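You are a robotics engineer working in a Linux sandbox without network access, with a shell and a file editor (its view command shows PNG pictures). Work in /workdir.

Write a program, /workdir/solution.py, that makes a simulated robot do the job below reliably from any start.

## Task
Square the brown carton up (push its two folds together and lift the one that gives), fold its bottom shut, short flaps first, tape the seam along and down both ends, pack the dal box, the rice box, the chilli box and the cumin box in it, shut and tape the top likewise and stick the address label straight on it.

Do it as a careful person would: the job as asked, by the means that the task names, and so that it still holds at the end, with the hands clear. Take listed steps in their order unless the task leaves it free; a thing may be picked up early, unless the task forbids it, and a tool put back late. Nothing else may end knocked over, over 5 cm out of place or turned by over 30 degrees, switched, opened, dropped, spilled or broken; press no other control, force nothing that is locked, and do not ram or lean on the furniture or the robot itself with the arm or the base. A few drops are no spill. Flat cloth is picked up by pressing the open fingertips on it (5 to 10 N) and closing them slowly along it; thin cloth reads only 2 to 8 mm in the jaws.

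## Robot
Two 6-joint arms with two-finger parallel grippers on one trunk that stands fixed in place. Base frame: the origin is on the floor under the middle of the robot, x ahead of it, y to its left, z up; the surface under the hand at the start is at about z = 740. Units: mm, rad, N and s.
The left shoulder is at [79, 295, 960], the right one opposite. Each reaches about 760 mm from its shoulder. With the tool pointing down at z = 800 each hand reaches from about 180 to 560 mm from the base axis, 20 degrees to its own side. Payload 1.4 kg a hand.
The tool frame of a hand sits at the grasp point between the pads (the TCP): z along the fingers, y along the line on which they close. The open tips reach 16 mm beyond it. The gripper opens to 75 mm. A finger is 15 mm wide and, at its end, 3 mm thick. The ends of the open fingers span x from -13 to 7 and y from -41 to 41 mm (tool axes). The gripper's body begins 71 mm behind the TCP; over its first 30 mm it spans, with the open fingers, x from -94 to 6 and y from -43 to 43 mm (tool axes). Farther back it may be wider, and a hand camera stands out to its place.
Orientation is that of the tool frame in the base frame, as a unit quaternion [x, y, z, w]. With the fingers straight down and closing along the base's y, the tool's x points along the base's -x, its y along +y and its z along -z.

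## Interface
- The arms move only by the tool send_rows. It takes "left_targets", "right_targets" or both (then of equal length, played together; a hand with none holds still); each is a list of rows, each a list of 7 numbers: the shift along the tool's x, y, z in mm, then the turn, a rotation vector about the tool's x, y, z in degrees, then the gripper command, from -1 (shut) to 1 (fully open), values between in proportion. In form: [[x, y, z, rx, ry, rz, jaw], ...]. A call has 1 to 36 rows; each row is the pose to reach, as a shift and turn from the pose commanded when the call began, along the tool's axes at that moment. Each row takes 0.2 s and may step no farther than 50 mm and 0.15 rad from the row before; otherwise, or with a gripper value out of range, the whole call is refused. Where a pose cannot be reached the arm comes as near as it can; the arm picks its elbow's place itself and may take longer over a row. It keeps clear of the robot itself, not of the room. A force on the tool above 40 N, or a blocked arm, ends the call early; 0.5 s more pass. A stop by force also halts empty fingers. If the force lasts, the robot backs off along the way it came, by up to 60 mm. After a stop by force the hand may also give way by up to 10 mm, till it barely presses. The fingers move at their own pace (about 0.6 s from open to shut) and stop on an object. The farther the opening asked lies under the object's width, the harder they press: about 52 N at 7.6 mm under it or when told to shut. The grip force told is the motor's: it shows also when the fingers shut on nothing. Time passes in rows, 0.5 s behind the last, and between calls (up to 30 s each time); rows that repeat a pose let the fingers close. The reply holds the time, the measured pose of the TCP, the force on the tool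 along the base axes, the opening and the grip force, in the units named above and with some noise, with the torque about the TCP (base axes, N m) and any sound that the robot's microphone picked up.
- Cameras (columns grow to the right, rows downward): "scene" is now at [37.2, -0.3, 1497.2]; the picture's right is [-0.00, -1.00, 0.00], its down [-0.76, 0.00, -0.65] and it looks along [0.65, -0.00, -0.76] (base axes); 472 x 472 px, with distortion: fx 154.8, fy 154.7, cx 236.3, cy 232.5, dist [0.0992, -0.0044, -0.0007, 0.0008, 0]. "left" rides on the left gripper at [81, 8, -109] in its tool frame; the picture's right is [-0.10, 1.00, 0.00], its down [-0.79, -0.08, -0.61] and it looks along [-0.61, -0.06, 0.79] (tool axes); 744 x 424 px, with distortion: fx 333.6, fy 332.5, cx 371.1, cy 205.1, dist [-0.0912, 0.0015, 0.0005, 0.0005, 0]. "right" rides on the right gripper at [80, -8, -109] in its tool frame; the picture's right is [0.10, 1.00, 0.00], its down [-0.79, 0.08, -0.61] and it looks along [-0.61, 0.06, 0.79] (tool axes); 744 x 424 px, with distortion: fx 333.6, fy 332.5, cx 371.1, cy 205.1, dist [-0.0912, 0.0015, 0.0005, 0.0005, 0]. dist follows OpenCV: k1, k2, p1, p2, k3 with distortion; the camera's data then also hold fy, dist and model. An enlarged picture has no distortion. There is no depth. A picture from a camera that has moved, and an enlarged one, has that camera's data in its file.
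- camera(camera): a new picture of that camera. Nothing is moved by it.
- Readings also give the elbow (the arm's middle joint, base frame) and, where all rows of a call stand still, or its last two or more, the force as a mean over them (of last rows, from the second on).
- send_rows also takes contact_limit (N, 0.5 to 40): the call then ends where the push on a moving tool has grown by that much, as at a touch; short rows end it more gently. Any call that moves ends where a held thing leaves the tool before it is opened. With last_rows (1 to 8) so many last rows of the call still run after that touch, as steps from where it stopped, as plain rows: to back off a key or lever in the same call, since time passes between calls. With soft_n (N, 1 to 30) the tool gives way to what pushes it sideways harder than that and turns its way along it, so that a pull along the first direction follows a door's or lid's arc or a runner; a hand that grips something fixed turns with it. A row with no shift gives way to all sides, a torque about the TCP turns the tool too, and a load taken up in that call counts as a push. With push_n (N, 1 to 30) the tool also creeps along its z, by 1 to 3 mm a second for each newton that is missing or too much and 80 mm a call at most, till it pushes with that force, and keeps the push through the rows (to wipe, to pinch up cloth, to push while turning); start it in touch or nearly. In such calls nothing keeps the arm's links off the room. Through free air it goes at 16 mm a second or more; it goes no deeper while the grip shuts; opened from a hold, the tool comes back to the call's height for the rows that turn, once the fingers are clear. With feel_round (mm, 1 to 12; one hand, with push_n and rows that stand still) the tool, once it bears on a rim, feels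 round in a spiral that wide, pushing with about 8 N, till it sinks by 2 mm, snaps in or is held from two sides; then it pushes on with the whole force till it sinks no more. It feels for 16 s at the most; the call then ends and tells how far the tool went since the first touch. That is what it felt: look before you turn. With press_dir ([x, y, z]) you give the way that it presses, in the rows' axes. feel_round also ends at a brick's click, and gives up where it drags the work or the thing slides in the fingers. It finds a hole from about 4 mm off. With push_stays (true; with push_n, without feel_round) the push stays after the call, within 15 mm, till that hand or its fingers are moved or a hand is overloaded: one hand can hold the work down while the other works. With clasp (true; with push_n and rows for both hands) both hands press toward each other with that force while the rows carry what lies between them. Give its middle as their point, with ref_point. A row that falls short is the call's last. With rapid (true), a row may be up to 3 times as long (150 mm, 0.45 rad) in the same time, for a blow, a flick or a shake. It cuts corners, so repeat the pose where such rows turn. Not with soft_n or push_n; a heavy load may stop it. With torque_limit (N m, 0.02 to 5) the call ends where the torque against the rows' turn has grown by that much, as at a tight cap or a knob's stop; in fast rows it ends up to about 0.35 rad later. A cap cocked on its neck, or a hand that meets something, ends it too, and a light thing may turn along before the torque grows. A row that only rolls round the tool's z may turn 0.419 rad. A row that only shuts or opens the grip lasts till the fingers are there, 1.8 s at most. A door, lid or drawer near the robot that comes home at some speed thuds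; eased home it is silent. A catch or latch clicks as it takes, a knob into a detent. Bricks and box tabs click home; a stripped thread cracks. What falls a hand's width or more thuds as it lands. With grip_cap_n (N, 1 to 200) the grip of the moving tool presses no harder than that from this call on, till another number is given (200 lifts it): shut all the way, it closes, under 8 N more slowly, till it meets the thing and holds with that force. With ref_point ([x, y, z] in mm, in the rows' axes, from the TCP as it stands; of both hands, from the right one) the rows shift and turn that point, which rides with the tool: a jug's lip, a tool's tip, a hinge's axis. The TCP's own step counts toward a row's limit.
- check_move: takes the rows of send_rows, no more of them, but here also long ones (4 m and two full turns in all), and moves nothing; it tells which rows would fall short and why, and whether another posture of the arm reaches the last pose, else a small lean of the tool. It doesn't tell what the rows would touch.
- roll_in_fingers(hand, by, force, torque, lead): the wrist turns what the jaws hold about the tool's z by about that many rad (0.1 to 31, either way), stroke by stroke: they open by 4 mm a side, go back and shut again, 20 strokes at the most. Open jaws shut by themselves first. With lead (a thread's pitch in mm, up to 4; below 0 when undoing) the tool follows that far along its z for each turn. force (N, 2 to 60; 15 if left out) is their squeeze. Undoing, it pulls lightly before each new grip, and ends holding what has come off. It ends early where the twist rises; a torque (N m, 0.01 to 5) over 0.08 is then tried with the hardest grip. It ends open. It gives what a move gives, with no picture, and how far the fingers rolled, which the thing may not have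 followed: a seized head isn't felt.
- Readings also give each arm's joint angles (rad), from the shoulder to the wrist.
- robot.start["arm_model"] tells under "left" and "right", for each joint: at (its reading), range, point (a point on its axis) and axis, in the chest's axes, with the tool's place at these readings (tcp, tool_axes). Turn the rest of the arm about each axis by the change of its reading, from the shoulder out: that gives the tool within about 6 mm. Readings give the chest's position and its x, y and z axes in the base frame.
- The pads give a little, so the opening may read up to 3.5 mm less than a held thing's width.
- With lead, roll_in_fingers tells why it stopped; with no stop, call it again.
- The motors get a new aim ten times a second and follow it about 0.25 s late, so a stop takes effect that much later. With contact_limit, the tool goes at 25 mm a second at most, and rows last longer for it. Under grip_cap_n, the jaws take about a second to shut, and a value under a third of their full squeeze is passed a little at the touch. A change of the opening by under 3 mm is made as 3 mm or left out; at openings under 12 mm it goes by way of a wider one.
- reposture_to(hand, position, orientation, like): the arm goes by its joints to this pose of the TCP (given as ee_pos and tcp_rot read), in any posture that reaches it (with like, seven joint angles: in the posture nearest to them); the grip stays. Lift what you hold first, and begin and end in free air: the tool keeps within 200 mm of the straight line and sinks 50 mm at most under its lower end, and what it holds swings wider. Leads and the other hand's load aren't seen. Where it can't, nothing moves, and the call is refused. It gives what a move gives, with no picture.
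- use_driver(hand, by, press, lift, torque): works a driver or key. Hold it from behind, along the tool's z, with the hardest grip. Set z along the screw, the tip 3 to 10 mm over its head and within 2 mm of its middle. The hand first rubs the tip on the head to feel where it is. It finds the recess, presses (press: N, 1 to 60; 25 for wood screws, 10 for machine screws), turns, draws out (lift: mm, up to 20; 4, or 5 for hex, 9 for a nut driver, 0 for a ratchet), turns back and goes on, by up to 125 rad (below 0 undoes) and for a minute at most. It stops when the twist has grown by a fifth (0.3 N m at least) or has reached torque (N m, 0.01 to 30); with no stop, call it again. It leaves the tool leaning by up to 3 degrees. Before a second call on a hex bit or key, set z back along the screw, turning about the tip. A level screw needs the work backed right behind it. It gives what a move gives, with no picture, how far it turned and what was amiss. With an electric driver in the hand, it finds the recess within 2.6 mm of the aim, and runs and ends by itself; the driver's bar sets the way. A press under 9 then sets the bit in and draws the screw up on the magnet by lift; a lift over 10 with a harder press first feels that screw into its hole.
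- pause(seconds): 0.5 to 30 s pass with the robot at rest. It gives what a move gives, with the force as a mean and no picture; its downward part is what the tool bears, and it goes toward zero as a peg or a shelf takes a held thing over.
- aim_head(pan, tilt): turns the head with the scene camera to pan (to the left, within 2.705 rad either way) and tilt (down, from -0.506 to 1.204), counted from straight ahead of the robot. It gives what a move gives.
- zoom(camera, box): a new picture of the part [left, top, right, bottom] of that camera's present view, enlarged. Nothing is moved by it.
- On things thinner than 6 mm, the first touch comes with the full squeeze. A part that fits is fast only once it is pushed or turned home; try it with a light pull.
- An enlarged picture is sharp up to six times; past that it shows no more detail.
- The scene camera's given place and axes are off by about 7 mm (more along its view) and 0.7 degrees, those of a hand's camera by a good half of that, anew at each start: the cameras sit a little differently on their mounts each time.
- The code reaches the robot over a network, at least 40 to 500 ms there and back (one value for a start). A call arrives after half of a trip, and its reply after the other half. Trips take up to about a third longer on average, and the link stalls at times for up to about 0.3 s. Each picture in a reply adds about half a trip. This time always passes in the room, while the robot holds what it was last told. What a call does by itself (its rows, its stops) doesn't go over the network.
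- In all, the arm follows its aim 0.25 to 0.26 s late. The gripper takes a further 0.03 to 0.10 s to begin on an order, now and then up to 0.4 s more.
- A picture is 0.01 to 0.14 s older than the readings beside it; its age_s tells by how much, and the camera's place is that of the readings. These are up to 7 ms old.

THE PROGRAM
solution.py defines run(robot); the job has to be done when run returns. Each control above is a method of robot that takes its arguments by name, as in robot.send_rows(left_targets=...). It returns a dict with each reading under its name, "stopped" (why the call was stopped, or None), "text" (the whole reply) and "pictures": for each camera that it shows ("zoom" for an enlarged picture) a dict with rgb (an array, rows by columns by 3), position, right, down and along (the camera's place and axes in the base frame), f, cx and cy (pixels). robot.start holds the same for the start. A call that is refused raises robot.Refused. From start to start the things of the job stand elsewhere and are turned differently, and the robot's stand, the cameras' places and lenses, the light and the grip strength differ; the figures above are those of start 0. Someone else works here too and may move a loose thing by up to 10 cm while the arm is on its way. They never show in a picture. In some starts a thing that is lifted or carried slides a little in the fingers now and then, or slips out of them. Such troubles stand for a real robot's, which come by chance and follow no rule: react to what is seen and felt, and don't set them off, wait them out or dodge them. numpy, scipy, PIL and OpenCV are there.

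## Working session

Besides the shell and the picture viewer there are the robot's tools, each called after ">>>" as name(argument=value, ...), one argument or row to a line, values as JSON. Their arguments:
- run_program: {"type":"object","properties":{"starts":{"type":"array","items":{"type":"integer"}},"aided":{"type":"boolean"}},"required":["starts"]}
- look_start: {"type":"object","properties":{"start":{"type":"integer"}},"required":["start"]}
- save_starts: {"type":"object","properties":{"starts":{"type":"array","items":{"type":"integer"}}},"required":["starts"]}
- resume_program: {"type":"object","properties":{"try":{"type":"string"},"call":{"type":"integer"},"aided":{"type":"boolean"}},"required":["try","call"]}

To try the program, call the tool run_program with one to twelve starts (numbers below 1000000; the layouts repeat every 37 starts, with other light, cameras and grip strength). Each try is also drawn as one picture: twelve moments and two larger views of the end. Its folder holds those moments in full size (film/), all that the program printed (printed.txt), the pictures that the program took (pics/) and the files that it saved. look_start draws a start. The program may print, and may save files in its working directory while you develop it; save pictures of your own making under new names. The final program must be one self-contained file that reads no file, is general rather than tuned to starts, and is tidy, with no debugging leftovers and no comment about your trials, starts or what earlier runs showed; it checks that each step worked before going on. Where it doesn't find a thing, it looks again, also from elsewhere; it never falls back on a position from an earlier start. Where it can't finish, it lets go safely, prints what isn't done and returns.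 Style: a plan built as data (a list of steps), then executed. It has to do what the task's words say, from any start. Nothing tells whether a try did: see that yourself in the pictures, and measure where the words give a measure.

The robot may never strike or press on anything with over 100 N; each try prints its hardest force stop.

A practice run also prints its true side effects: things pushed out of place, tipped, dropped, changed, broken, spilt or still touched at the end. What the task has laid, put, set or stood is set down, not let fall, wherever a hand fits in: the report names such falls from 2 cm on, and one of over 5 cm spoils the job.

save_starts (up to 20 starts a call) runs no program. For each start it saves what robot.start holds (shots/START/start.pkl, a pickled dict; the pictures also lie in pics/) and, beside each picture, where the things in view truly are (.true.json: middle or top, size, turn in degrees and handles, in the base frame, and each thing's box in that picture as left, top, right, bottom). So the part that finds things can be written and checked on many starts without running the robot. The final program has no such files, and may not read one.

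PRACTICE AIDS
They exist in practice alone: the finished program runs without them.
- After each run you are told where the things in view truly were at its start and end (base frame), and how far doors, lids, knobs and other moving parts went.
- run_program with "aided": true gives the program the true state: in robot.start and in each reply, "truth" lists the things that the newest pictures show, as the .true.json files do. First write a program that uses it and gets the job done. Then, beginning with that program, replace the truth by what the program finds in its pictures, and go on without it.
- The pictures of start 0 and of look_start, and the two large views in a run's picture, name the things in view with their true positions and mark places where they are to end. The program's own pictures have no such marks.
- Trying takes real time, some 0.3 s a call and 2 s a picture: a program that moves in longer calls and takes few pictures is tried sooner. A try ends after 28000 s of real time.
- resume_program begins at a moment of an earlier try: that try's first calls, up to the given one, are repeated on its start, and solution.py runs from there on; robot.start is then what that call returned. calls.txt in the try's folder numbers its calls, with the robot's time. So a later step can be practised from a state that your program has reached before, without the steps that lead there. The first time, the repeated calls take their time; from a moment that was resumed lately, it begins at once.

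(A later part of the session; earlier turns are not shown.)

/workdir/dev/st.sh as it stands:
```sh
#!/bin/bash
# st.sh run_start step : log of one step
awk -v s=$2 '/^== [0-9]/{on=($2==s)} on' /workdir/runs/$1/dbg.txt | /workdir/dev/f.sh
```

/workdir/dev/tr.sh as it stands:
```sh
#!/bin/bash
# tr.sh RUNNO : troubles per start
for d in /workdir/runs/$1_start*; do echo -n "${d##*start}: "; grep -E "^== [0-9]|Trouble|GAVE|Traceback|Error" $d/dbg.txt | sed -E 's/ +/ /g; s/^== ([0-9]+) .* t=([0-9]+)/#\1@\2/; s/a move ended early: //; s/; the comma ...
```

>>> run_program(
  starts=[112,85,53,55,94,65,68,69,73,58,63,66],
  aided=true,
)

```text
start 112: the program ran to its end; ended at 1950 s after 768 calls; force stops 0; side effects: none; picture: runs/115_start112/film.png
truly, at the start (base frame, mm): dal box middle [343.0, 328.0, 773.0], turned -91.0 degrees; brown carton inside top [468.0, -34.0, 828.0], turned -109.0 degrees; rice box middle [603.0, 177.0, 773.0], turned -172.0 degrees; chilli box middle [718.0, 269.0, 770.0], turned -42.0 degrees; cumin box middle [384.0, 216.0, 770.0], turned 122.0 degrees; address label middle [687.0, -345.0, 815.0], turned -90.0 degrees; brown carton left bottom flap middle [437.0, 14.0, 749.0], turned to 0.0 degrees (shut 90.0, open 0.0); red tape gun middle [491.0, -461.0, 769.0], turned 10.0 degrees; brown carton front bottom flap middle [422.0, -18.0, 742.0], turned to 0.0 degrees (shut 90.0, open 0.0); brown carton right bottom flap middle [359.0, -213.0, 745.0], turned to -0.0 degrees (shut 90.0, open 0.0); brown carton left wall middle [522.0, -15.0, 749.0], turned to 2.0 degrees (shut 90.0, open 0.0); brown carton right wall middle [444.0, -242.0, 745.0], turned to 2.0 degrees (shut 90.0, open 0.0); brown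 carton back bottom flap middle [366.0, -178.0, 752.0], turned to 0.0 degrees (shut 90.0, open 0.0); brown carton back wall middle [455.0, -209.0, 752.0], turned to 178.0 degrees (shut 90.0, open 0.0); brown carton back top flap middle [544.0, -239.0, 752.0], turned to 0.0 degrees (shut 90.0, open 0.0); brown carton left top flap middle [607.0, -44.0, 749.0], turned to 0.0 degrees (shut 90.0, open 0.0)
truly, at the end (base frame, mm): brown carton middle [532.0, 46.0, 792.0], turned -88.0 degrees; cumin box middle [490.0, 106.0, 777.0], turned -87.0 degrees; address label middle [402.0, 63.0, 845.0], turned 1.0 degrees; red tape gun middle [500.0, -459.0, 769.0], turned 14.0 degrees
truly, parts that move: brown carton left bottom flap turns from 90 (shut) to 0 (open) degrees: 0 at the start, 0 to 151.4 on the way, 89.7 at the end; brown carton front bottom flap turns from 90 (shut) to 0 (open) degrees: 0 at the start, -1.5 to 90.4 on the way, 90 at the end; brown carton right bottom flap turns from 90 (shut) to 0 (open) degrees: -0 at the start, -0 to 151.2 on the way, 89.7 at the end; brown carton left wall turns from 90 (shut) to 0 (open) degrees: 2 at the start, 2 to 135 on the way, 88.8 at the end; brown carton right wall turns from 90 (shut) to 0 (open) degrees: 2 at the start, 2 to 135 on the way, 88.8 at the end; brown carton back bottom flap turns from 90 (shut) to 0 (open) degrees: 0 at the start, -1.5 to 90.4 on the way, 90 at the end; brown carton back wall turns from 90 (shut) to 0 (open) degrees: 178 at the start, 45 to 178 on the way, 91.2 at the end; brown carton back top flap turns from 90 (shut) to 0 (open) degrees: 0 at the start, -2.3 to 90.3 on the way, 90.2 at the end

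start 85: the program ran to its end; ended at 558 s after 214 calls; force stops 1, the hardest at 40 N; side effects: none; picture: runs/115_start85/film.png
truly, at the start (base frame, mm): dal box middle [279.0, 425.0, 773.0], turned -20.0 degrees; brown carton inside top [337.0, 115.0, 828.0], turned -90.0 degrees; rice box middle [567.0, 187.0, 773.0], turned -68.0 degrees; chilli box middle [505.0, 316.0, 770.0], turned -74.0 degrees; cumin box middle [583.0, 342.0, 770.0], turned 98.0 degrees; address label middle [587.0, -245.0, 815.0], turned -90.0 degrees; brown carton back bottom flap middle [288.0, -55.0, 752.0], turned to 0.0 degrees (shut 90.0, open 0.0); brown carton back wall middle [382.0, -55.0, 752.0], turned to 178.0 degrees (shut 90.0, open 0.0); brown carton front bottom flap middle [288.0, 115.0, 742.0], turned to 0.0 degrees (shut 90.0, open 0.0); brown carton left bottom flap middle [292.0, 150.0, 749.0], turned to 0.0 degrees (shut 90.0, open 0.0); brown carton left wall middle [382.0, 150.0, 749.0], turned to 2.0 degrees (shut 90.0, open 0.0); brown carton back top flap middle [476.0, -55.0, 752.0], turned to 0.0 degrees (shut 90.0, open 0.0); brown carton front top flap middle [476.0, 115.0, 742.0], turned to 0.0 degrees (shut 90.0, open 0.0); brown carton left top flap middle [472.0, 150.0, 749.0], turned to 0.0 degrees (shut 90.0, open 0.0); red tape gun middle [391.0, -361.0, 769.0], turned 10.0 degrees
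truly, at the end (base frame, mm): brown carton middle [408.0, 14.0, 876.0], turned -126.0 degrees; dal box middle [279.0, 425.0, 773.0], turned -20.0 degrees; brown carton inside top [478.0, -37.0, 921.0], turned -126.0 degrees; rice box middle [457.0, 442.0, 773.0], turned -90.0 degrees; chilli box middle [352.0, 481.0, 770.0], turned -46.0 degrees; cumin box middle [583.0, 342.0, 770.0], turned 98.0 degrees; address label middle [587.0, -245.0, 815.0], turned -90.0 degrees; red tape gun middle [343.0, -453.0, 769.0], turned 34.0 degrees
truly, parts that move: brown carton back bottom flap turns from 90 (shut) to 0 (open) degrees: 0 at the start, 0 to 90.4 on the way, 42.6 at the end; brown carton back wall turns from 90 (shut) to 0 (open) degrees: 178 at the start, 45 to 178 on the way, 88.1 at the end; brown carton front bottom flap turns from 90 (shut) to 0 (open) degrees: 0 at the start, 0 to 90.3 on the way, 41.2 at the end; brown carton left bottom flap turns from 90 (shut) to 0 (open) degrees: 0 at the start, 0 to 151.8 on the way, 92.1 at the end; brown carton left wall turns from 90 (shut) to 0 (open) degrees: 2 at the start, 2 to 135 on the way, 91.9 at the end; brown carton back top flap turns from 90 (shut) to 0 (open) degrees: 0 at the start, -0.6 to 3.4 on the way, 0.6 at the end; brown carton front top flap turns from 90 (shut) to 0 (open) degrees: 0 at the start, -2.6 to 11.1 on the way, -0.6 at the end; brown carton left top flap turns from 90 (shut) to 0 (open) degrees: 0 at the start, 0 to 0.3 on the way, 0.3 at the end

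start 53: the program ran to its end; ended at 1648 s after 710 calls; force stops 0; side effects: none; picture: runs/115_start53/film.png
truly, at the start (base frame, mm): dal box middle [371.0, 428.0, 773.0], turned 86.0 degrees; brown carton inside top [401.0, 131.0, 828.0], turned -102.0 degrees; rice box middle [542.0, 328.0, 773.0], turned 105.0 degrees; chilli box middle [668.0, 253.0, 770.0], turned -30.0 degrees; cumin box middle [648.0, 405.0, 770.0], turned -69.0 degrees; address label middle [752.0, -316.0, 815.0], turned -53.0 degrees; brown carton back bottom flap middle [319.0, -26.0, 752.0], turned to 0.0 degrees (shut 90.0, open 0.0); brown carton back wall middle [411.0, -44.0, 752.0], turned to 178.0 degrees (shut 90.0, open 0.0); brown carton front bottom flap middle [353.0, 141.0, 742.0], turned to 0.0 degrees (shut 90.0, open 0.0); brown carton left bottom flap middle [364.0, 174.0, 749.0], turned to 0.0 degrees (shut 90.0, open 0.0); brown carton back top flap middle [503.0, -63.0, 752.0], turned to 0.0 degrees (shut 90.0, open 0.0); brown carton left wall middle [452.0, 156.0, 749.0], turned to 2.0 degrees (shut 90.0, open 0.0); brown carton front top flap middle [537.0, 103.0, 742.0], turned to 0.0 degrees (shut 90.0, open 0.0); brown carton left top flap middle [540.0, 138.0, 749.0], turned to 0.0 degrees (shut 90.0, open 0.0)
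truly, at the end (base frame, mm): cumin box middle [477.0, 100.0, 777.0], turned -84.0 degrees; address label middle [395.0, 39.0, 845.0], turned 4.0 degrees; red tape gun middle [459.0, -348.0, 769.0], turned 2.0 degrees
truly, parts that move: brown carton back bottom flap turns from 90 (shut) to 0 (open) degrees: 0 at the start, 0 to 90.4 on the way, 90 at the end; brown carton back wall turns from 90 (shut) to 0 (open) degrees: 178 at the start, 45 to 178 on the way, 91.2 at the end; brown carton front bottom flap turns from 90 (shut) to 0 (open) degrees: 0 at the start, 0 to 90.3 on the way, 90 at the end; brown carton left bottom flap turns from 90 (shut) to 0 (open) degrees: 0 at the start, 0 to 148.5 on the way, 89.7 at the end; brown carton back top flap turns from 90 (shut) to 0 (open) degrees: 0 at the start, -3.8 to 90.3 on the way, 90.1 at the end; brown carton left wall turns from 90 (shut) to 0 (open) degrees: 2 at the start, 2 to 135 on the way, 88.8 at the end; brown carton front top flap turns from 90 (shut) to 0 (open) degrees: 0 at the start, -1.8 to 90.3 on the way, 90.2 at the end; brown carton left top flap turns from 90 (shut) to 0 (open) degrees: 0 at the start, 0 to 109.6 on the way, 89.9 at the end

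start 55: the program ran to its end; ended at 2216 s after 869 calls; force stops 0; side effects: none; picture: runs/115_start55/film.png
truly, at the start (base frame, mm): dal box middle [427.0, 249.0, 773.0], turned -174.0 degrees; brown carton inside top [364.0, 59.0, 828.0], turned -87.0 degrees; rice box middle [649.0, 213.0, 773.0], turned -96.0 degrees; chilli box middle [471.0, 382.0, 770.0], turned 121.0 degrees; cumin box middle [594.0, 399.0, 770.0], turned 55.0 degrees; address label middle [765.0, -303.0, 815.0], turned -96.0 degrees; brown carton back bottom flap middle [324.0, -114.0, 752.0], turned to 0.0 degrees (shut 90.0, open 0.0); brown carton front bottom flap middle [315.0, 56.0, 742.0], turned to 0.0 degrees (shut 90.0, open 0.0); brown carton left bottom flap middle [316.0, 91.0, 749.0], turned to 0.0 degrees (shut 90.0, open 0.0); brown carton back wall middle [418.0, -108.0, 752.0], turned to 178.0 degrees (shut 90.0, open 0.0); brown carton left wall middle [406.0, 96.0, 749.0], turned to 2.0 degrees (shut 90.0, open 0.0); brown carton back top flap middle [512.0, -103.0, 752.0], turned to 0.0 degrees (shut 90.0, open 0.0); brown carton front top flap middle [502.0, 67.0, 742.0], turned to 0.0 degrees (shut 90.0, open 0.0); brown carton left top flap middle [496.0, 102.0, 749.0], turned to 0.0 degrees (shut 90.0, open 0.0)
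truly, at the end (base frame, mm): cumin box middle [476.0, 110.0, 777.0], turned 88.0 degrees; address label middle [394.0, 56.0, 845.0], turned 2.0 degrees; red tape gun middle [551.0, -419.0, 767.0], turned 20.0 degrees
truly, parts that move: brown carton back bottom flap turns from 90 (shut) to 0 (open) degrees: 0 at the start, 0 to 90.4 on the way, 90 at the end; brown carton front bottom flap turns from 90 (shut) to 0 (open) degrees: 0 at the start, 0 to 90.4 on the way, 90 at the end; brown carton left bottom flap turns from 90 (shut) to 0 (open) degrees: 0 at the start, 0 to 153.5 on the way, 89.7 at the end; brown carton back wall turns from 90 (shut) to 0 (open) degrees: 178 at the start, 45 to 178 on the way, 91.2 at the end; brown carton left wall turns from 90 (shut) to 0 (open) degrees: 2 at the start, 2 to 135 on the way, 88.8 at the end; brown carton back top flap turns from 90 (shut) to 0 (open) degrees: 0 at the start, -3.8 to 90.3 on the way, 90.2 at the end; brown carton front top flap turns from 90 (shut) to 0 (open) degrees: 0 at the start, -9.9 to 90.3 on the way, 90.2 at the end; brown carton left top flap turns from 90 (shut) to 0 (open) degrees: 0 at the start, -1.2 to 103.5 on the way, 89.9 at the end

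start 94: the program ran to its end; ended at 1323 s after 527 calls; force stops 0; side effects: none; picture: runs/115_start94/film.png
truly, at the start (base frame, mm): dal box middle [292.0, 272.0, 773.0], turned -93.0 degrees; brown carton inside top [385.0, 90.0, 828.0], turned -122.0 degrees; rice box middle [362.0, 409.0, 773.0], turned 165.0 degrees; chilli box middle [222.0, 157.0, 770.0], turned 97.0 degrees; cumin box middle [649.0, 225.0, 770.0], turned 166.0 degrees; address label middle [647.0, -373.0, 815.0], turned -84.0 degrees; brown carton back bottom flap middle [253.0, -28.0, 752.0], turned to 0.0 degrees (shut 90.0, open 0.0); brown carton back wall middle [332.0, -78.0, 752.0], turned to 178.0 degrees (shut 90.0, open 0.0); brown carton back top flap middle [412.0, -127.0, 752.0], turned to 0.0 degrees (shut 90.0, open 0.0); brown carton left bottom flap middle [365.0, 144.0, 749.0], turned to 0.0 degrees (shut 90.0, open 0.0); brown carton front bottom flap middle [343.0, 116.0, 742.0], turned to 0.0 degrees (shut 90.0, open 0.0); brown carton left wall middle [441.0, 96.0, 749.0], turned to 2.0 degrees (shut 90.0, open 0.0); brown carton front top flap middle [502.0, 17.0, 742.0], turned to 0.0 degrees (shut 90.0, open 0.0); brown carton left top flap middle [517.0, 49.0, 749.0], turned to 0.0 degrees (shut 90.0, open 0.0)
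truly, at the end (base frame, mm): brown carton middle [360.0, 35.0, 792.0], turned 87.0 degrees; dal box middle [503.0, 73.0, 780.0], turned 81.0 degrees; rice box middle [426.0, 70.0, 780.0], turned 81.0 degrees; chilli box middle [222.0, 157.0, 770.0], turned 97.0 degrees; cumin box middle [489.0, 442.0, 770.0], turned 176.0 degrees; address label middle [647.0, -373.0, 815.0], turned -84.0 degrees; red tape gun middle [342.0, -548.0, 769.0], turned -126.0 degrees
truly, parts that move: brown carton back bottom flap turns from 90 (shut) to 0 (open) degrees: 0 at the start, 0 to 90.6 on the way, 90.3 at the end; brown carton back wall turns from 90 (shut) to 0 (open) degrees: 178 at the start, 45 to 178 on the way, 90.2 at the end; brown carton back top flap turns from 90 (shut) to 0 (open) degrees: 0 at the start, -3.5 to 3.7 on the way, -0.4 at the end; brown carton left bottom flap turns from 90 (shut) to 0 (open) degrees: 0 at the start, 0 to 154.7 on the way, 90.4 at the end; brown carton front bottom flap turns from 90 (shut) to 0 (open) degrees: 0 at the start, 0 to 90.7 on the way, 90.3 at the end; brown carton left wall turns from 90 (shut) to 0 (open) degrees: 2 at the start, 2 to 135 on the way, 89.8 at the end; brown carton front top flap turns from 90 (shut) to 0 (open) degrees: 0 at the start, -5.6 to 7 on the way, -1.5 at the end; brown carton left top flap turns from 90 (shut) to 0 (open) degrees: 0 at the start, -1.5 to 0 on the way, -1.5 at the end

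start 65: the program ran to its end; ended at 1714 s after 720 calls; force stops 0; side effects: none; picture: runs/115_start65/film.png
truly, at the start (base frame, mm): brown carton middle [398.0, -32.0, 742.0], turned -69.0 degrees; dal box middle [566.0, 255.0, 773.0], turned 0.0 degrees; brown carton inside top [356.0, -49.0, 828.0], turned -69.0 degrees; rice box middle [438.0, 192.0, 773.0], turned -130.0 degrees; chilli box middle [368.0, 325.0, 770.0], turned -134.0 degrees; cumin box middle [729.0, 222.0, 770.0], turned 135.0 degrees; address label middle [757.0, -367.0, 815.0], turned -93.0 degrees; brown carton back bottom flap middle [372.0, -225.0, 752.0], turned to 0.0 degrees (shut 90.0, open 0.0); red tape gun middle [514.0, -491.0, 769.0], turned -4.0 degrees; brown carton back wall middle [460.0, -191.0, 752.0], turned to 178.0 degrees (shut 90.0, open 0.0)
truly, at the end (base frame, mm): brown carton middle [532.0, 35.0, 792.0], turned -89.0 degrees; cumin box middle [492.0, 89.0, 777.0], turned -90.0 degrees; address label middle [404.0, 41.0, 845.0], turned 2.0 degrees; red tape gun middle [502.0, -495.0, 769.0], turned -5.0 degrees
truly, parts that move: brown carton back bottom flap turns from 90 (shut) to 0 (open) degrees: 0 at the start, 0 to 90.3 on the way, 90 at the end; brown carton back wall turns from 90 (shut) to 0 (open) degrees: 178 at the start, 45 to 178 on the way, 92.3 at the end; brown carton left top flap turns from 90 (shut) to 0 (open) degrees: 0 at the start, 0 to 103.6 on the way, 89.9 at the end; brown carton front top flap turns from 90 (shut) to 0 (open) degrees: 0 at the start, -0.7 to 90.3 on the way, 90.2 at the end; brown carton left wall turns from 90 (shut) to 0 (open) degrees: 2 at the start, 2 to 135 on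 the way, 87.7 at the end; brown carton left bottom flap turns from 90 (shut) to 0 (open) degrees: 0 at the start, 0 to 151.5 on the way, 89.7 at the end; brown carton front bottom flap turns from 90 (shut) to 0 (open) degrees: 0 at the start, 0 to 90.4 on the way, 90 at the end; brown carton back top flap turns from 90 (shut) to 0 (open) degrees: 0 at the start, -0.2 to 90.3 on the way, 90.2 at the end

start 68: the program ran to its end; ended at 1662 s after 653 calls; force stops 0; side effects: none; picture: runs/115_start68/film.png
truly, at the start (base frame, mm): dal box middle [346.0, 173.0, 773.0], turned 91.0 degrees; brown carton inside top [405.0, -39.0, 828.0], turned -95.0 degrees; rice box middle [376.0, 374.0, 773.0], turned 157.0 degrees; chilli box middle [417.0, 239.0, 770.0], turned -79.0 degrees; cumin box middle [457.0, 138.0, 770.0], turned 168.0 degrees; address label middle [637.0, -345.0, 815.0], turned -90.0 degrees; brown carton front bottom flap middle [356.0, -34.0, 742.0], turned to 0.0 degrees (shut 90.0, open 0.0); brown carton left bottom flap middle [363.0, 1.0, 749.0], turned to 0.0 degrees (shut 90.0, open 0.0); brown carton back bottom flap middle [341.0, -203.0, 752.0], turned to 0.0 degrees (shut 90.0, open 0.0); brown carton left wall middle [453.0, -8.0, 749.0], turned to 2.0 degrees (shut 90.0, open 0.0); brown carton back wall middle [434.0, -212.0, 752.0], turned to 178.0 degrees (shut 90.0, open 0.0); brown carton left top flap middle [543.0, -16.0, 749.0], turned to 0.0 degrees (shut 90.0, open 0.0); brown carton front top flap middle [543.0, -51.0, 742.0], turned to 0.0 degrees (shut 90.0, open 0.0); brown carton back top flap middle [527.0, -220.0, 752.0], turned to 0.0 degrees (shut 90.0, open 0.0)
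truly, at the end (base frame, mm): brown carton middle [522.0, 26.0, 792.0], turned -89.0 degrees; cumin box middle [478.0, 96.0, 777.0], turned -92.0 degrees; address label middle [395.0, 33.0, 845.0], turned 1.0 degrees; red tape gun middle [447.0, -455.0, 769.0], turned 13.0 degrees
truly, parts that move: brown carton front bottom flap turns from 90 (shut) to 0 (open) degrees: 0 at the start, 0 to 90.4 on the way, 90 at the end; brown carton left bottom flap turns from 90 (shut) to 0 (open) degrees: 0 at the start, 0 to 153.8 on the way, 89.7 at the end; brown carton back bottom flap turns from 90 (shut) to 0 (open) degrees: 0 at the start, 0 to 90.4 on the way, 90 at the end; brown carton left wall turns from 90 (shut) to 0 (open) degrees: 2 at the start, 2 to 135 on the way, 88.8 at the end; brown carton back wall turns from 90 (shut) to 0 (open) degrees: 178 at the start, 45 to 178 on the way, 91.2 at the end; brown carton left top flap turns from 90 (shut) to 0 (open) degrees: 0 at the start, -1.5 to 105.5 on the way, 89.9 at the end; brown carton front top flap turns from 90 (shut) to 0 (open) degrees: 0 at the start, -1 to 90.3 on the way, 90.2 at the end; brown carton back top flap turns from 90 (shut) to 0 (open) degrees: 0 at the start, -1.5 to 90.3 on the way, 90.2 at the end

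start 69: the program ran to its end; ended at 1598 s after 657 calls; force stops 0; side effects: none; picture: runs/115_start69/film.png
truly, at the start (base frame, mm): dal box middle [339.0, 149.0, 773.0], turned -78.0 degrees; brown carton inside top [437.0, -14.0, 828.0], turned -87.0 degrees; rice box middle [404.0, 367.0, 773.0], turned -136.0 degrees; chilli box middle [483.0, 205.0, 770.0], turned 82.0 degrees; cumin box middle [664.0, 206.0, 770.0], turned -175.0 degrees; address label middle [767.0, -411.0, 815.0], turned -70.0 degrees; brown carton front bottom flap middle [388.0, -17.0, 742.0], turned to 0.0 degrees (shut 90.0, open 0.0); brown carton left bottom flap middle [390.0, 18.0, 749.0], turned to 0.0 degrees (shut 90.0, open 0.0); brown carton back bottom flap middle [398.0, -187.0, 752.0], turned to 0.0 degrees (shut 90.0, open 0.0); brown carton left wall middle [480.0, 24.0, 749.0], turned to 2.0 degrees (shut 90.0, open 0.0); brown carton back wall middle [492.0, -181.0, 752.0], turned to 178.0 degrees (shut 90.0, open 0.0); brown carton left top flap middle [569.0, 29.0, 749.0], turned to 0.0 degrees (shut 90.0, open 0.0); brown carton front top flap middle [575.0, -6.0, 742.0], turned to 0.0 degrees (shut 90.0, open 0.0); brown carton back top flap middle [586.0, -175.0, 752.0], turned to 0.0 degrees (shut 90.0, open 0.0)
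truly, at the end (base frame, mm): cumin box middle [474.0, 95.0, 777.0], turned -92.0 degrees; address label middle [391.0, 31.0, 845.0], turned 0.0 degrees; red tape gun middle [561.0, -413.0, 769.0], turned 3.0 degrees
truly, parts that move: brown carton front bottom flap turns from 90 (shut) to 0 (open) degrees: 0 at the start, 0 to 90.4 on the way, 90 at the end; brown carton left bottom flap turns from 90 (shut) to 0 (open) degrees: 0 at the start, 0 to 150.3 on the way, 89.7 at the end; brown carton back bottom flap turns from 90 (shut) to 0 (open) degrees: 0 at the start, 0 to 90.4 on the way, 90 at the end; brown carton left wall turns from 90 (shut) to 0 (open) degrees: 2 at the start, 2 to 135 on the way, 89.2 at the end; brown carton back wall turns from 90 (shut) to 0 (open) degrees: 178 at the start, 45 to 178 on the way, 90.8 at the end; brown carton left top flap turns from 90 (shut) to 0 (open) degrees: 0 at the start, 0 to 109.2 on the way, 90 at the end; brown carton front top flap turns from 90 (shut) to 0 (open) degrees: 0 at the start, -0.4 to 90.3 on the way, 90.2 at the end; brown carton back top flap turns from 90 (shut) to 0 (open) degrees: 0 at the start, -1.3 to 90.3 on the way, 90.2 at the end

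start 73: the program ran to its end; ended at 1926 s after 731 calls; force stops 0; side effects: none; picture: runs/115_start73/film.png
truly, at the start (base frame, mm): dal box middle [387.0, 355.0, 773.0], turned -48.0 degrees; brown carton inside top [416.0, -67.0, 828.0], turned -84.0 degrees; rice box middle [427.0, 160.0, 773.0], turned -114.0 degrees; chilli box middle [658.0, 103.0, 770.0], turned -149.0 degrees; cumin box middle [540.0, 278.0, 770.0], turned 45.0 degrees; address label middle [710.0, -424.0, 815.0], turned -95.0 degrees; brown carton left bottom flap middle [367.0, -37.0, 749.0], turned to 0.0 degrees (shut 90.0, open 0.0); brown carton front bottom flap middle [367.0, -72.0, 742.0], turned to 0.0 degrees (shut 90.0, open 0.0); brown carton left wall middle [457.0, -27.0, 749.0], turned to 2.0 degrees (shut 90.0, open 0.0); brown carton back bottom flap middle [385.0, -241.0, 752.0], turned to 0.0 degrees (shut 90.0, open 0.0); brown carton left top flap middle [546.0, -18.0, 749.0], turned to 0.0 degrees (shut 90.0, open 0.0); brown carton back wall middle [479.0, -231.0, 752.0], turned to 178.0 degrees (shut 90.0, open 0.0); brown carton front top flap middle [554.0, -52.0, 742.0], turned to 0.0 degrees (shut 90.0, open 0.0); brown carton back top flap middle [572.0, -221.0, 752.0], turned to 0.0 degrees (shut 90.0, open 0.0)
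truly, at the end (base frame, mm): brown carton middle [525.0, 26.0, 792.0], turned -89.0 degrees; cumin box middle [484.0, 80.0, 777.0], turned 95.0 degrees; address label middle [397.0, 31.0, 845.0], turned 1.0 degrees; red tape gun middle [492.0, -477.0, 769.0], turned -10.0 degrees
truly, parts that move: brown carton left bottom flap turns from 90 (shut) to 0 (open) degrees: 0 at the start, 0 to 150.4 on the way, 89.7 at the end; brown carton front bottom flap turns from 90 (shut) to 0 (open) degrees: 0 at the start, 0 to 90.4 on the way, 90 at the end; brown carton left wall turns from 90 (shut) to 0 (open) degrees: 2 at the start, 2 to 135 on the way, 91 at the end; brown carton back bottom flap turns from 90 (shut) to 0 (open) degrees: 0 at the start, 0 to 90.4 on the way, 90 at the end; brown carton left top flap turns from 90 (shut) to 0 (open) degrees: 0 at the start, 0 to 109.2 on the way, 89.9 at the end; brown carton back wall turns from 90 (shut) to 0 (open) degrees: 178 at the start, 45 to 178 on the way, 89 at the end; brown carton front top flap turns from 90 (shut) to 0 (open) degrees: 0 at the start, -3.1 to 90.3 on the way, 90.2 at the end; brown carton back top flap turns from 90 (shut) to 0 (open) degrees: 0 at the start, -3.1 to 90.3 on the way, 90.2 at the end

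start 58: the program ran to its end; ended at 1822 s after 753 calls; force stops 0; side effects: none; picture: runs/115_start58/film.png
truly, at the start (base frame, mm): brown carton middle [379.0, -53.0, 742.0], turned -73.0 degrees; dal box middle [441.0, 184.0, 773.0], turned 80.0 degrees; brown carton inside top [336.0, -66.0, 828.0], turned -73.0 degrees; rice box middle [329.0, 320.0, 773.0], turned -81.0 degrees; chilli box middle [588.0, 160.0, 770.0], turned 129.0 degrees; cumin box middle [651.0, 277.0, 770.0], turned -158.0 degrees; address label middle [688.0, -366.0, 815.0], turned -92.0 degrees; brown carton left bottom flap middle [283.0, -45.0, 749.0], turned to 0.0 degrees (shut 90.0, open 0.0); brown carton front bottom flap middle [289.0, -80.0, 742.0], turned to 0.0 degrees (shut 90.0, open 0.0); brown carton left wall middle [369.0, -19.0, 749.0], turned to 2.0 degrees (shut 90.0, open 0.0); brown carton back bottom flap middle [338.0, -243.0, 752.0], turned to 0.0 degrees (shut 90.0, open 0.0); brown carton back wall middle [427.0, -216.0, 752.0], turned to 178.0 degrees (shut 90.0, open 0.0); brown carton left top flap middle [455.0, 6.0, 749.0], turned to 0.0 degrees (shut 90.0, open 0.0); brown carton front top flap middle [469.0, -26.0, 742.0], turned to 0.0 degrees (shut 90.0, open 0.0); brown carton back top flap middle [517.0, -189.0, 752.0], turned to 0.0 degrees (shut 90.0, open 0.0)
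truly, at the end (base frame, mm): cumin box middle [483.0, 96.0, 777.0], turned -91.0 degrees; address label middle [397.0, 59.0, 845.0], turned 2.0 degrees; red tape gun middle [375.0, -573.0, 767.0], turned 14.0 degrees
truly, parts that move: brown carton left bottom flap turns from 90 (shut) to 0 (open) degrees: 0 at the start, 0 to 154.6 on the way, 89.7 at the end; brown carton front bottom flap turns from 90 (shut) to 0 (open) degrees: 0 at the start, 0 to 90.5 on the way, 90 at the end; brown carton left wall turns from 90 (shut) to 0 (open) degrees: 2 at the start, 2 to 135 on the way, 90 at the end; brown carton back bottom flap turns from 90 (shut) to 0 (open) degrees: 0 at the start, 0 to 90.5 on the way, 90 at the end; brown carton back wall turns from 90 (shut) to 0 (open) degrees: 178 at the start, 45 to 178 on the way, 90 at the end; brown carton left top flap turns from 90 (shut) to 0 (open) degrees: 0 at the start, -3.5 to 98.3 on the way, 89.7 at the end; brown carton front top flap turns from 90 (shut) to 0 (open) degrees: 0 at the start, -15.9 to 90.3 on the way, 89.9 at the end; brown carton back top flap turns from 90 (shut) to 0 (open) degrees: 0 at the start, -10.1 to 90.3 on the way, 90 at the end

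start 63: the program ran to its end; ended at 1395 s after 555 calls; force stops 1, the hardest at 42 N; side effects: none; picture: runs/115_start63/film.png
truly, at the start (base frame, mm): dal box middle [282.0, 501.0, 773.0], turned -117.0 degrees; brown carton inside top [308.0, 96.0, 828.0], turned -82.0 degrees; rice box middle [425.0, 438.0, 773.0], turned 58.0 degrees; chilli box middle [336.0, 293.0, 770.0], turned -137.0 degrees; cumin box middle [556.0, 479.0, 770.0], turned 89.0 degrees; address label middle [601.0, -256.0, 815.0], turned -81.0 degrees; brown carton front bottom flap middle [259.0, 90.0, 742.0], turned to 0.0 degrees (shut 90.0, open 0.0); brown carton left bottom flap middle [258.0, 125.0, 749.0], turned to 0.0 degrees (shut 90.0, open 0.0); brown carton left wall middle [347.0, 137.0, 749.0], turned to 2.0 degrees (shut 90.0, open 0.0); brown carton back bottom flap middle [283.0, -79.0, 752.0], turned to 0.0 degrees (shut 90.0, open 0.0); brown carton back wall middle [376.0, -66.0, 752.0], turned to 178.0 degrees (shut 90.0, open 0.0); brown carton left top flap middle [436.0, 150.0, 749.0], turned to 0.0 degrees (shut 90.0, open 0.0); brown carton front top flap middle [445.0, 116.0, 742.0], turned to 0.0 degrees (shut 90.0, open 0.0); brown carton back top flap middle [469.0, -53.0, 752.0], turned to 0.0 degrees (shut 90.0, open 0.0); red tape gun middle [375.0, -252.0, 769.0], turned 8.0 degrees; leaflet middle [683.0, 96.0, 873.0], turned -71.0 degrees
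truly, at the end (base frame, mm): brown carton middle [437.0, 64.0, 792.0], turned 49.0 degrees; dal box middle [564.0, 37.0, 780.0], turned 56.0 degrees; cumin box middle [429.0, -6.0, 777.0], turned -130.0 degrees; address label middle [601.0, -256.0, 815.0], turned -81.0 degrees; red tape gun middle [342.0, -462.0, 769.0], turned 32.0 degrees
truly, parts that move: brown carton front bottom flap turns from 90 (shut) to 0 (open) degrees: 0 at the start, 0 to 90.3 on the way, 90 at the end; brown carton left bottom flap turns from 90 (shut) to 0 (open) degrees: 0 at the start, 0 to 150 on the way, 89.7 at the end; brown carton left wall turns from 90 (shut) to 0 (open) degrees: 2 at the start, 2 to 135 on the way, 88.9 at the end; brown carton back bottom flap turns from 90 (shut) to 0 (open) degrees: 0 at the start, 0 to 90.4 on the way, 90 at the end; brown carton back wall turns from 90 (shut) to 0 (open) degrees: 178 at the start, 45 to 178 on the way, 91.1 at the end; brown carton left top flap turns from 90 (shut) to 0 (open) degrees: 0 at the start, -6.1 to 102 on the way, 88.2 at the end; brown carton front top flap turns from 90 (shut) to 0 (open) degrees: 0 at the start, -19.8 to 90.3 on the way, 50.9 at the end; brown carton back top flap turns from 90 (shut) to 0 (open) degrees: 0 at the start, -15.6 to 90.3 on the way, 51.5 at the end

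start 66: the program ran to its end; ended at 2201 s after 859 calls; force stops 0; side effects: none; picture: runs/115_start66/film.png
truly, at the start (base frame, mm): brown carton middle [347.0, -82.0, 742.0], turned -78.0 degrees; dal box middle [283.0, 152.0, 773.0], turned 83.0 degrees; brown carton inside top [303.0, -91.0, 828.0], turned -78.0 degrees; rice box middle [444.0, 226.0, 773.0], turned 147.0 degrees; chilli box middle [585.0, -62.0, 770.0], turned 77.0 degrees; cumin box middle [563.0, 324.0, 770.0], turned -123.0 degrees; address label middle [674.0, -425.0, 815.0], turned -106.0 degrees; brown carton front bottom flap middle [255.0, -101.0, 742.0], turned to 0.0 degrees (shut 90.0, open 0.0); brown carton left bottom flap middle [252.0, -66.0, 749.0], turned to 0.0 degrees (shut 90.0, open 0.0); brown carton left wall middle [339.0, -47.0, 749.0], turned to 2.0 degrees (shut 90.0, open 0.0); brown carton back bottom flap middle [290.0, -267.0, 752.0], turned to 0.0 degrees (shut 90.0, open 0.0); brown carton back wall middle [382.0, -248.0, 752.0], turned to 178.0 degrees (shut 90.0, open 0.0); brown carton left top flap middle [427.0, -29.0, 749.0], turned to 0.0 degrees (shut 90.0, open 0.0); brown carton front top flap middle [439.0, -62.0, 742.0], turned to 0.0 degrees (shut 90.0, open 0.0); brown carton back top flap middle [474.0, -228.0, 752.0], turned to 0.0 degrees (shut 90.0, open 0.0)
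truly, at the end (base frame, mm): brown carton inside top [443.0, -21.0, 748.0], turned -96.0 degrees; cumin box middle [490.0, 42.0, 777.0], turned -96.0 degrees; address label middle [402.0, -10.0, 845.0], turned -5.0 degrees; red tape gun middle [445.0, -561.0, 769.0], turned -4.0 degrees
truly, parts that move: brown carton front bottom flap turns from 90 (shut) to 0 (open) degrees: 0 at the start, 0 to 90.4 on the way, 90 at the end; brown carton left bottom flap turns from 90 (shut) to 0 (open) degrees: 0 at the start, 0 to 151.6 on the way, 89.7 at the end; brown carton left wall turns from 90 (shut) to 0 (open) degrees: 2 at the start, 2 to 134.5 on the way, 88.9 at the end; brown carton back bottom flap turns from 90 (shut) to 0 (open) degrees: 0 at the start, 0 to 90.3 on the way, 90 at the end; brown carton back wall turns from 90 (shut) to 0 (open) degrees: 178 at the start, 45.5 to 178 on the way, 91.1 at the end; brown carton left top flap turns from 90 (shut) to 0 (open) degrees: 0 at the start, -0.3 to 101.7 on the way, 89.9 at the end; brown carton front top flap turns from 90 (shut) to 0 (open) degrees: 0 at the start, -10.4 to 90.3 on the way, 90.2 at the end; brown carton back top flap turns from 90 (shut) to 0 (open) degrees: 0 at the start, -2.6 to 90.3 on the way, 90.2 at the end
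```

```bash
cd /workdir; dev/tr.sh 115; for s in 85 94 63; do echo "-- $s"; tail -2 runs/115_start$s/printed.txt | cut -c1-200; done
```

```text
112: #15@1077 could not take the chilli box; 
53: 
55: #18@1429 the long flaps are not down; 
58: 
63: #18@982 the near long flap did not fold; #18@982  3 (left hand): the arm was blocked; #18@982  22 (left hand): force at 42 N ; #18@982 == GAVE UP; 
65: 
66: 
68: 
69: 
73: 
85: #6@338  23 (left hand): the arm was blocked (hand on something outside); #6@338  4 (left hand): force at 40 N ; #6@338  28 (left hand): the arm was blocked; #6@338 == GAVE UP; 
94: #15@884 could not take the chilli box; #15@884 could not take the chilli box; #15@884 could not take the chilli box; #15@884 == GAVE UP; 
-- 85
-- 94
-- 63
```

```bash
cd /workdir; cat dev/s2.sh; dev/s2.sh 115_start85 6 3500; echo; echo ======; dev/s2.sh 115_start63 18 5000
```

```text
#!/bin/bash
# s2.sh run_start step [maxchars]: compact log
W=${W:-200} /workdir/dev/st.sh $1 $2 | grep -v "^ *!! re\|^ *feel\|?eye tape" | sed -E 's/ F\[[^]]*\] g[0-9]+//g; s/ tip//g; s/; the commanded.*//; s/\(the readings.*//; s/,748\]/]/; s/a move ended early: //; s/approached as far as the arm can//; s/STOP pic [0-9]+ //' | grep -v "^ *## [0-9]* stopped" | tr '\n' ';' | cut -c1-${3:-2600}; echo
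== 6 fold the long flaps of the bottom call 145 t=338;long t=366 l[378 -26 943] e[28 -45 79] | r[528 -34 973] e[11 -3 1] i:([438,-9,921],-103) lbf:92.6 bbf:5.8 ftf:-2.6 btf:3.4;far t=390 l[339 -42 907] e[-3 2 -6] | r[498 -77 966] e[78 2 106] i:([453,-25,932],-116) lbf:92.4 fbf:52 bbf:68.2 ftf:11.1; ?eye carton bottom follow [476 -30 64] err [7 23 -0];goal {'l': [541, 24, 1015]} t=403 l[567 0 1025] e[0 0 0] | r[488 -74 951] e[0 0 0] i:([434,-14,921],-116) fbf:51.8 bbf:66.9;>> Trouble: stopped in row 23 (left hand): the arm was blocked (hand on something outside);goal {'r': [462, -117, 984]} t=405 l[552 2 985] e[0 0 0] | r[464 -101 969] e[0 0 0] i:([428,-12,921],-114) lw:87.7 fbf:51.8 bbf:46;>> Trouble: stopped in row 4 (left hand): the force on the tool passed its limit at 40 N ; moved carton [476 -30 64] [419 -14 66];lag [0 -1 1] t=442 l[429 123 902] e[9 14 -10] | r[410 -120 906] e[0 -10 -7] i:([449,2,921],-95) lw:87.7 fbf:51.8 bbf:40.4; moved carton [420 0 87] [450 0 85];clasped t=470 l[459 121 852] e[19 24 -10] | r[436 -116 865] e[12 -16 2] i:([448,8,925],-95) lw:87.7 bbf:40.4;rolled t=474 l[425 122 852] e[17 21 -17] | r[409 -115 870] e[11 -12 0] i:([418,11,928],-94) lw:87.7 bbf:40.4;down t=475 l[428 123 851] e[21 22 -3] | r[411 -117 861] e[13 -14 5] i:([420,8,923],-94) lw:87.7 bbf:40.4;far t=519 l[324 -51 907] e[2 1 -6] | r[431 -50 925] e[24 16 59] i:([457,2,921],-108) rbf:96 fbf:50.3 ftf:3.3; ?eye carton bottom follow [413 16 89] err [-1 -46 17];goal {'l': [354, 124, 842]} t=536 l[425 58 989] e[0 0 0] | r[447 -55 939] e[0 0 0] i:([479,-9,921],-115) fbf:50.6 bbf:84.3;>> Trouble: stopped in row 28 (left hand): the arm was blocked;== GAVE UP;


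======
== 18 fold the long flaps of the top call 422 t=982; ## 989 left hand out of reach, : row 1 (row 1: the arm would meet the robot's body; short by 32 mm and 0 rad);near 10 t=991 l[282 233 984] e[-57 141 62] | r[412 119 819] e[63 56 101] i:([397,46],92) ltf:100 rtf:106.8;near 60 t=997 l[300 249 919] e[-59 143 65] | r[411 119 819] e[66 56 101] i:([397,46],92) ltf:99.8 rtf:106.8;drawn t=1025 l[296 225 964] e[-58 141 64] | r[433 -97 948] e[2 1 -3] i:([397,46],92) ltf:-6.1 rtf:64;long t=1042 l[253 264 857] e[-57 144 67] | r[488 98 889] e[-1 -1 1] i:([367,63],94) ltf:10.3 rtf:63.9;>> Trouble: the near long flap did not fold; ## 1060 left hand out of reach, : row 4 (row 4: the arm would meet the robot's body; short by 11 mm and 0 rad); ## 1083 the left forearm leant on something, up to 13 N stopped in row 3 (left;goal {'l': [355, 189, 821], 'r': [367, -60, 817]} t=1083 l[357 206 815] e[0 0 0] | r[379 -80 816] e[0 0 0] i:([367,63],95) ltf:6 rtf:63.9;>> Trouble: stopped in row 3 (left hand): the arm was blocked; ## 1094 left hand out of reach, : row 3 (row 3: joint 4 at its end (1 is at the shoulder); short by 10 mm and 0.017 rad); ## 1097 left hand out of reach, : row 2 (row 2: joint 4 at its end (1 is at the shoulder); short by 35 mm and 0.017 rad); ## 1115 left hand out of reach, : row 2 (row 2: the arm can't take that pose from this posture; short by 4 mm and 0.035 rad);clasped t=1115 l[351 201 819] e[7 28 4] | r[378 -70 816] e[8 -27 1] i:([367,63],95) ltf:6 rtf:63.9;rolled t=1118 l[380 182 825] e[4 27 3] | r[403 -85 820] e[5 -27 -3] i:([371,57],92) ltf:5.9 rtf:63.9;down t=1119 l[382 182 813] e[6 27 5] | r[405 -86 809] e[6 -28 0] i:([371,57],92) ltf:5.9 rtf:63.9; ## 1140 left hand out of reach, : row 2 (row 2: the arm can't take that pose from this posture; short by 5 mm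 and 0.035 rad);clasped t=1140 l[365 198 812] e[13 30 -4] | r[376 -75 815] e[5 -25 -1] i:([371,57],92) ltf:5.9 rtf:63.9;rolled t=1142 l[388 184 822] e[12 29 -2] | r[404 -84 821] e[6 -26 -2] i:([371,57],92) ltf:5.9 rtf:63.9;down t=1144 l[388 184 809] e[12 29 0] | r[403 -84 808] e[5 -26 -1] i:([371,57],92) ltf:5.9 rtf:63.9; ## 1164 left hand out of reach, : row 2 (row 2: the arm can't take that pose from this posture; short by 4 mm and 0.035 rad);clasped t=1164 l[364 198 811] e[11 30 -4] | r[376 -77 816] e[5 -27 0] i:([371,57],92) ltf:5.9 rtf:63.9;rolled t=1167 l[386 184 820] e[10 28 -3] | r[403 -84 818] e[4 -26 -5] i:([371,57],92) ltf:5.9 rtf:63.9;down t=1168 l[390 184 809] e[13 29 0] | r[404 -84 807] e[5 -26 -2] i:([371,57],92) ltf:5.9 rtf:63.9;shoved t=1192 l[313 87 818] e[-9 4 -7] i:([404,53],88) ltf:5.9 rtf:63.9;spread t=1217 l[304 78 912] e[29 -6 15] | r[513 33 923] e[-22 7 3] i:([399,55],90) ltf:5.9 rtf:63.9 ftf:-19.8 btf:-15.6;span 164 t=1239 l[369 137 888] e[0 0 1] | r[375 -27 894] e[6 -2 10] i:([399,55],90) ltf:36.5 rtf:63.9 ftf:-7.4 btf:-3.7;short t=1255 l[377 116 833] e[11 -11 15] | r[379 -5 831] e[12 13 19] i:([399,55],90) ltf:102 rtf:106.6 ftf:-7.3;between t=1267 l[377 116 833] e[11 -11 15] | r[414 63 860] e[2 3 10] i:([399,55],90) ltf:74.1 rtf:106.6 ftf:-7.3 btf:-3.7;slid t=1270 l[377 116 833] e[11 -11 15] | r[412 123 854] e[2 -3 4] i:([399,55],90) ltf:80.1 rtf:106.6 ftf:-7.3 btf:-3.7;bridge t=1278 l[377 116 833] e[10 -11 15] | r[418 126 819] e[49 54 104] i:([399,55],90) ltf:99.6 rtf:106.9 ftf:-7.3 btf:-3.7;near 10 t=1290 l[324 92 911] e[-18 -9 -13] | r[416 126 819] e[63 54 105] i:([400,55],90) ltf:100.2 rtf:106.9 ftf:11.9 btf:-3.7;near 60 t=1297 l[355 90 885] e[-6 -22 28] | r[416 125 818] e[66 54 104] i:([400,55],90) ltf:101.8 rtf:107 ftf:48.9 btf:-3.7;drawn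 t=1324 l[350 89 897] e[-6 -3 -3] | r[434 -88 948] e[0 1 -3] i:([400,55],90) rtf:85.1 ftf:42.4 btf:-3.7;long t=1341 l[362 91 849] e[47 -34 55] | r[498 96 892] e[5 -10 4] i:([398,61],92) btf:5.4;far t=1362 l[310 -2 826] e[-5 -2 -3] | r[453 18 856] e[54 21 73] i:([400,61],93) ftf:71.8 btf:72.9; ## 1363 left hand out of reach, : row 2 (row 2: the arm would meet the robot's body; short by 35 mm and 0 rad);goal {'l': [333, 165, 777]} t=1374 l[454 34 884] e[0 0 0] | r[465 3 853] e[0 0 0] i:([493,22],45) ftf:64.5 btf:84.4;>> Trouble: stopped in row 22 (left hand): the force on the tool passed its limit at 42 N ;== GAVE UP;
```

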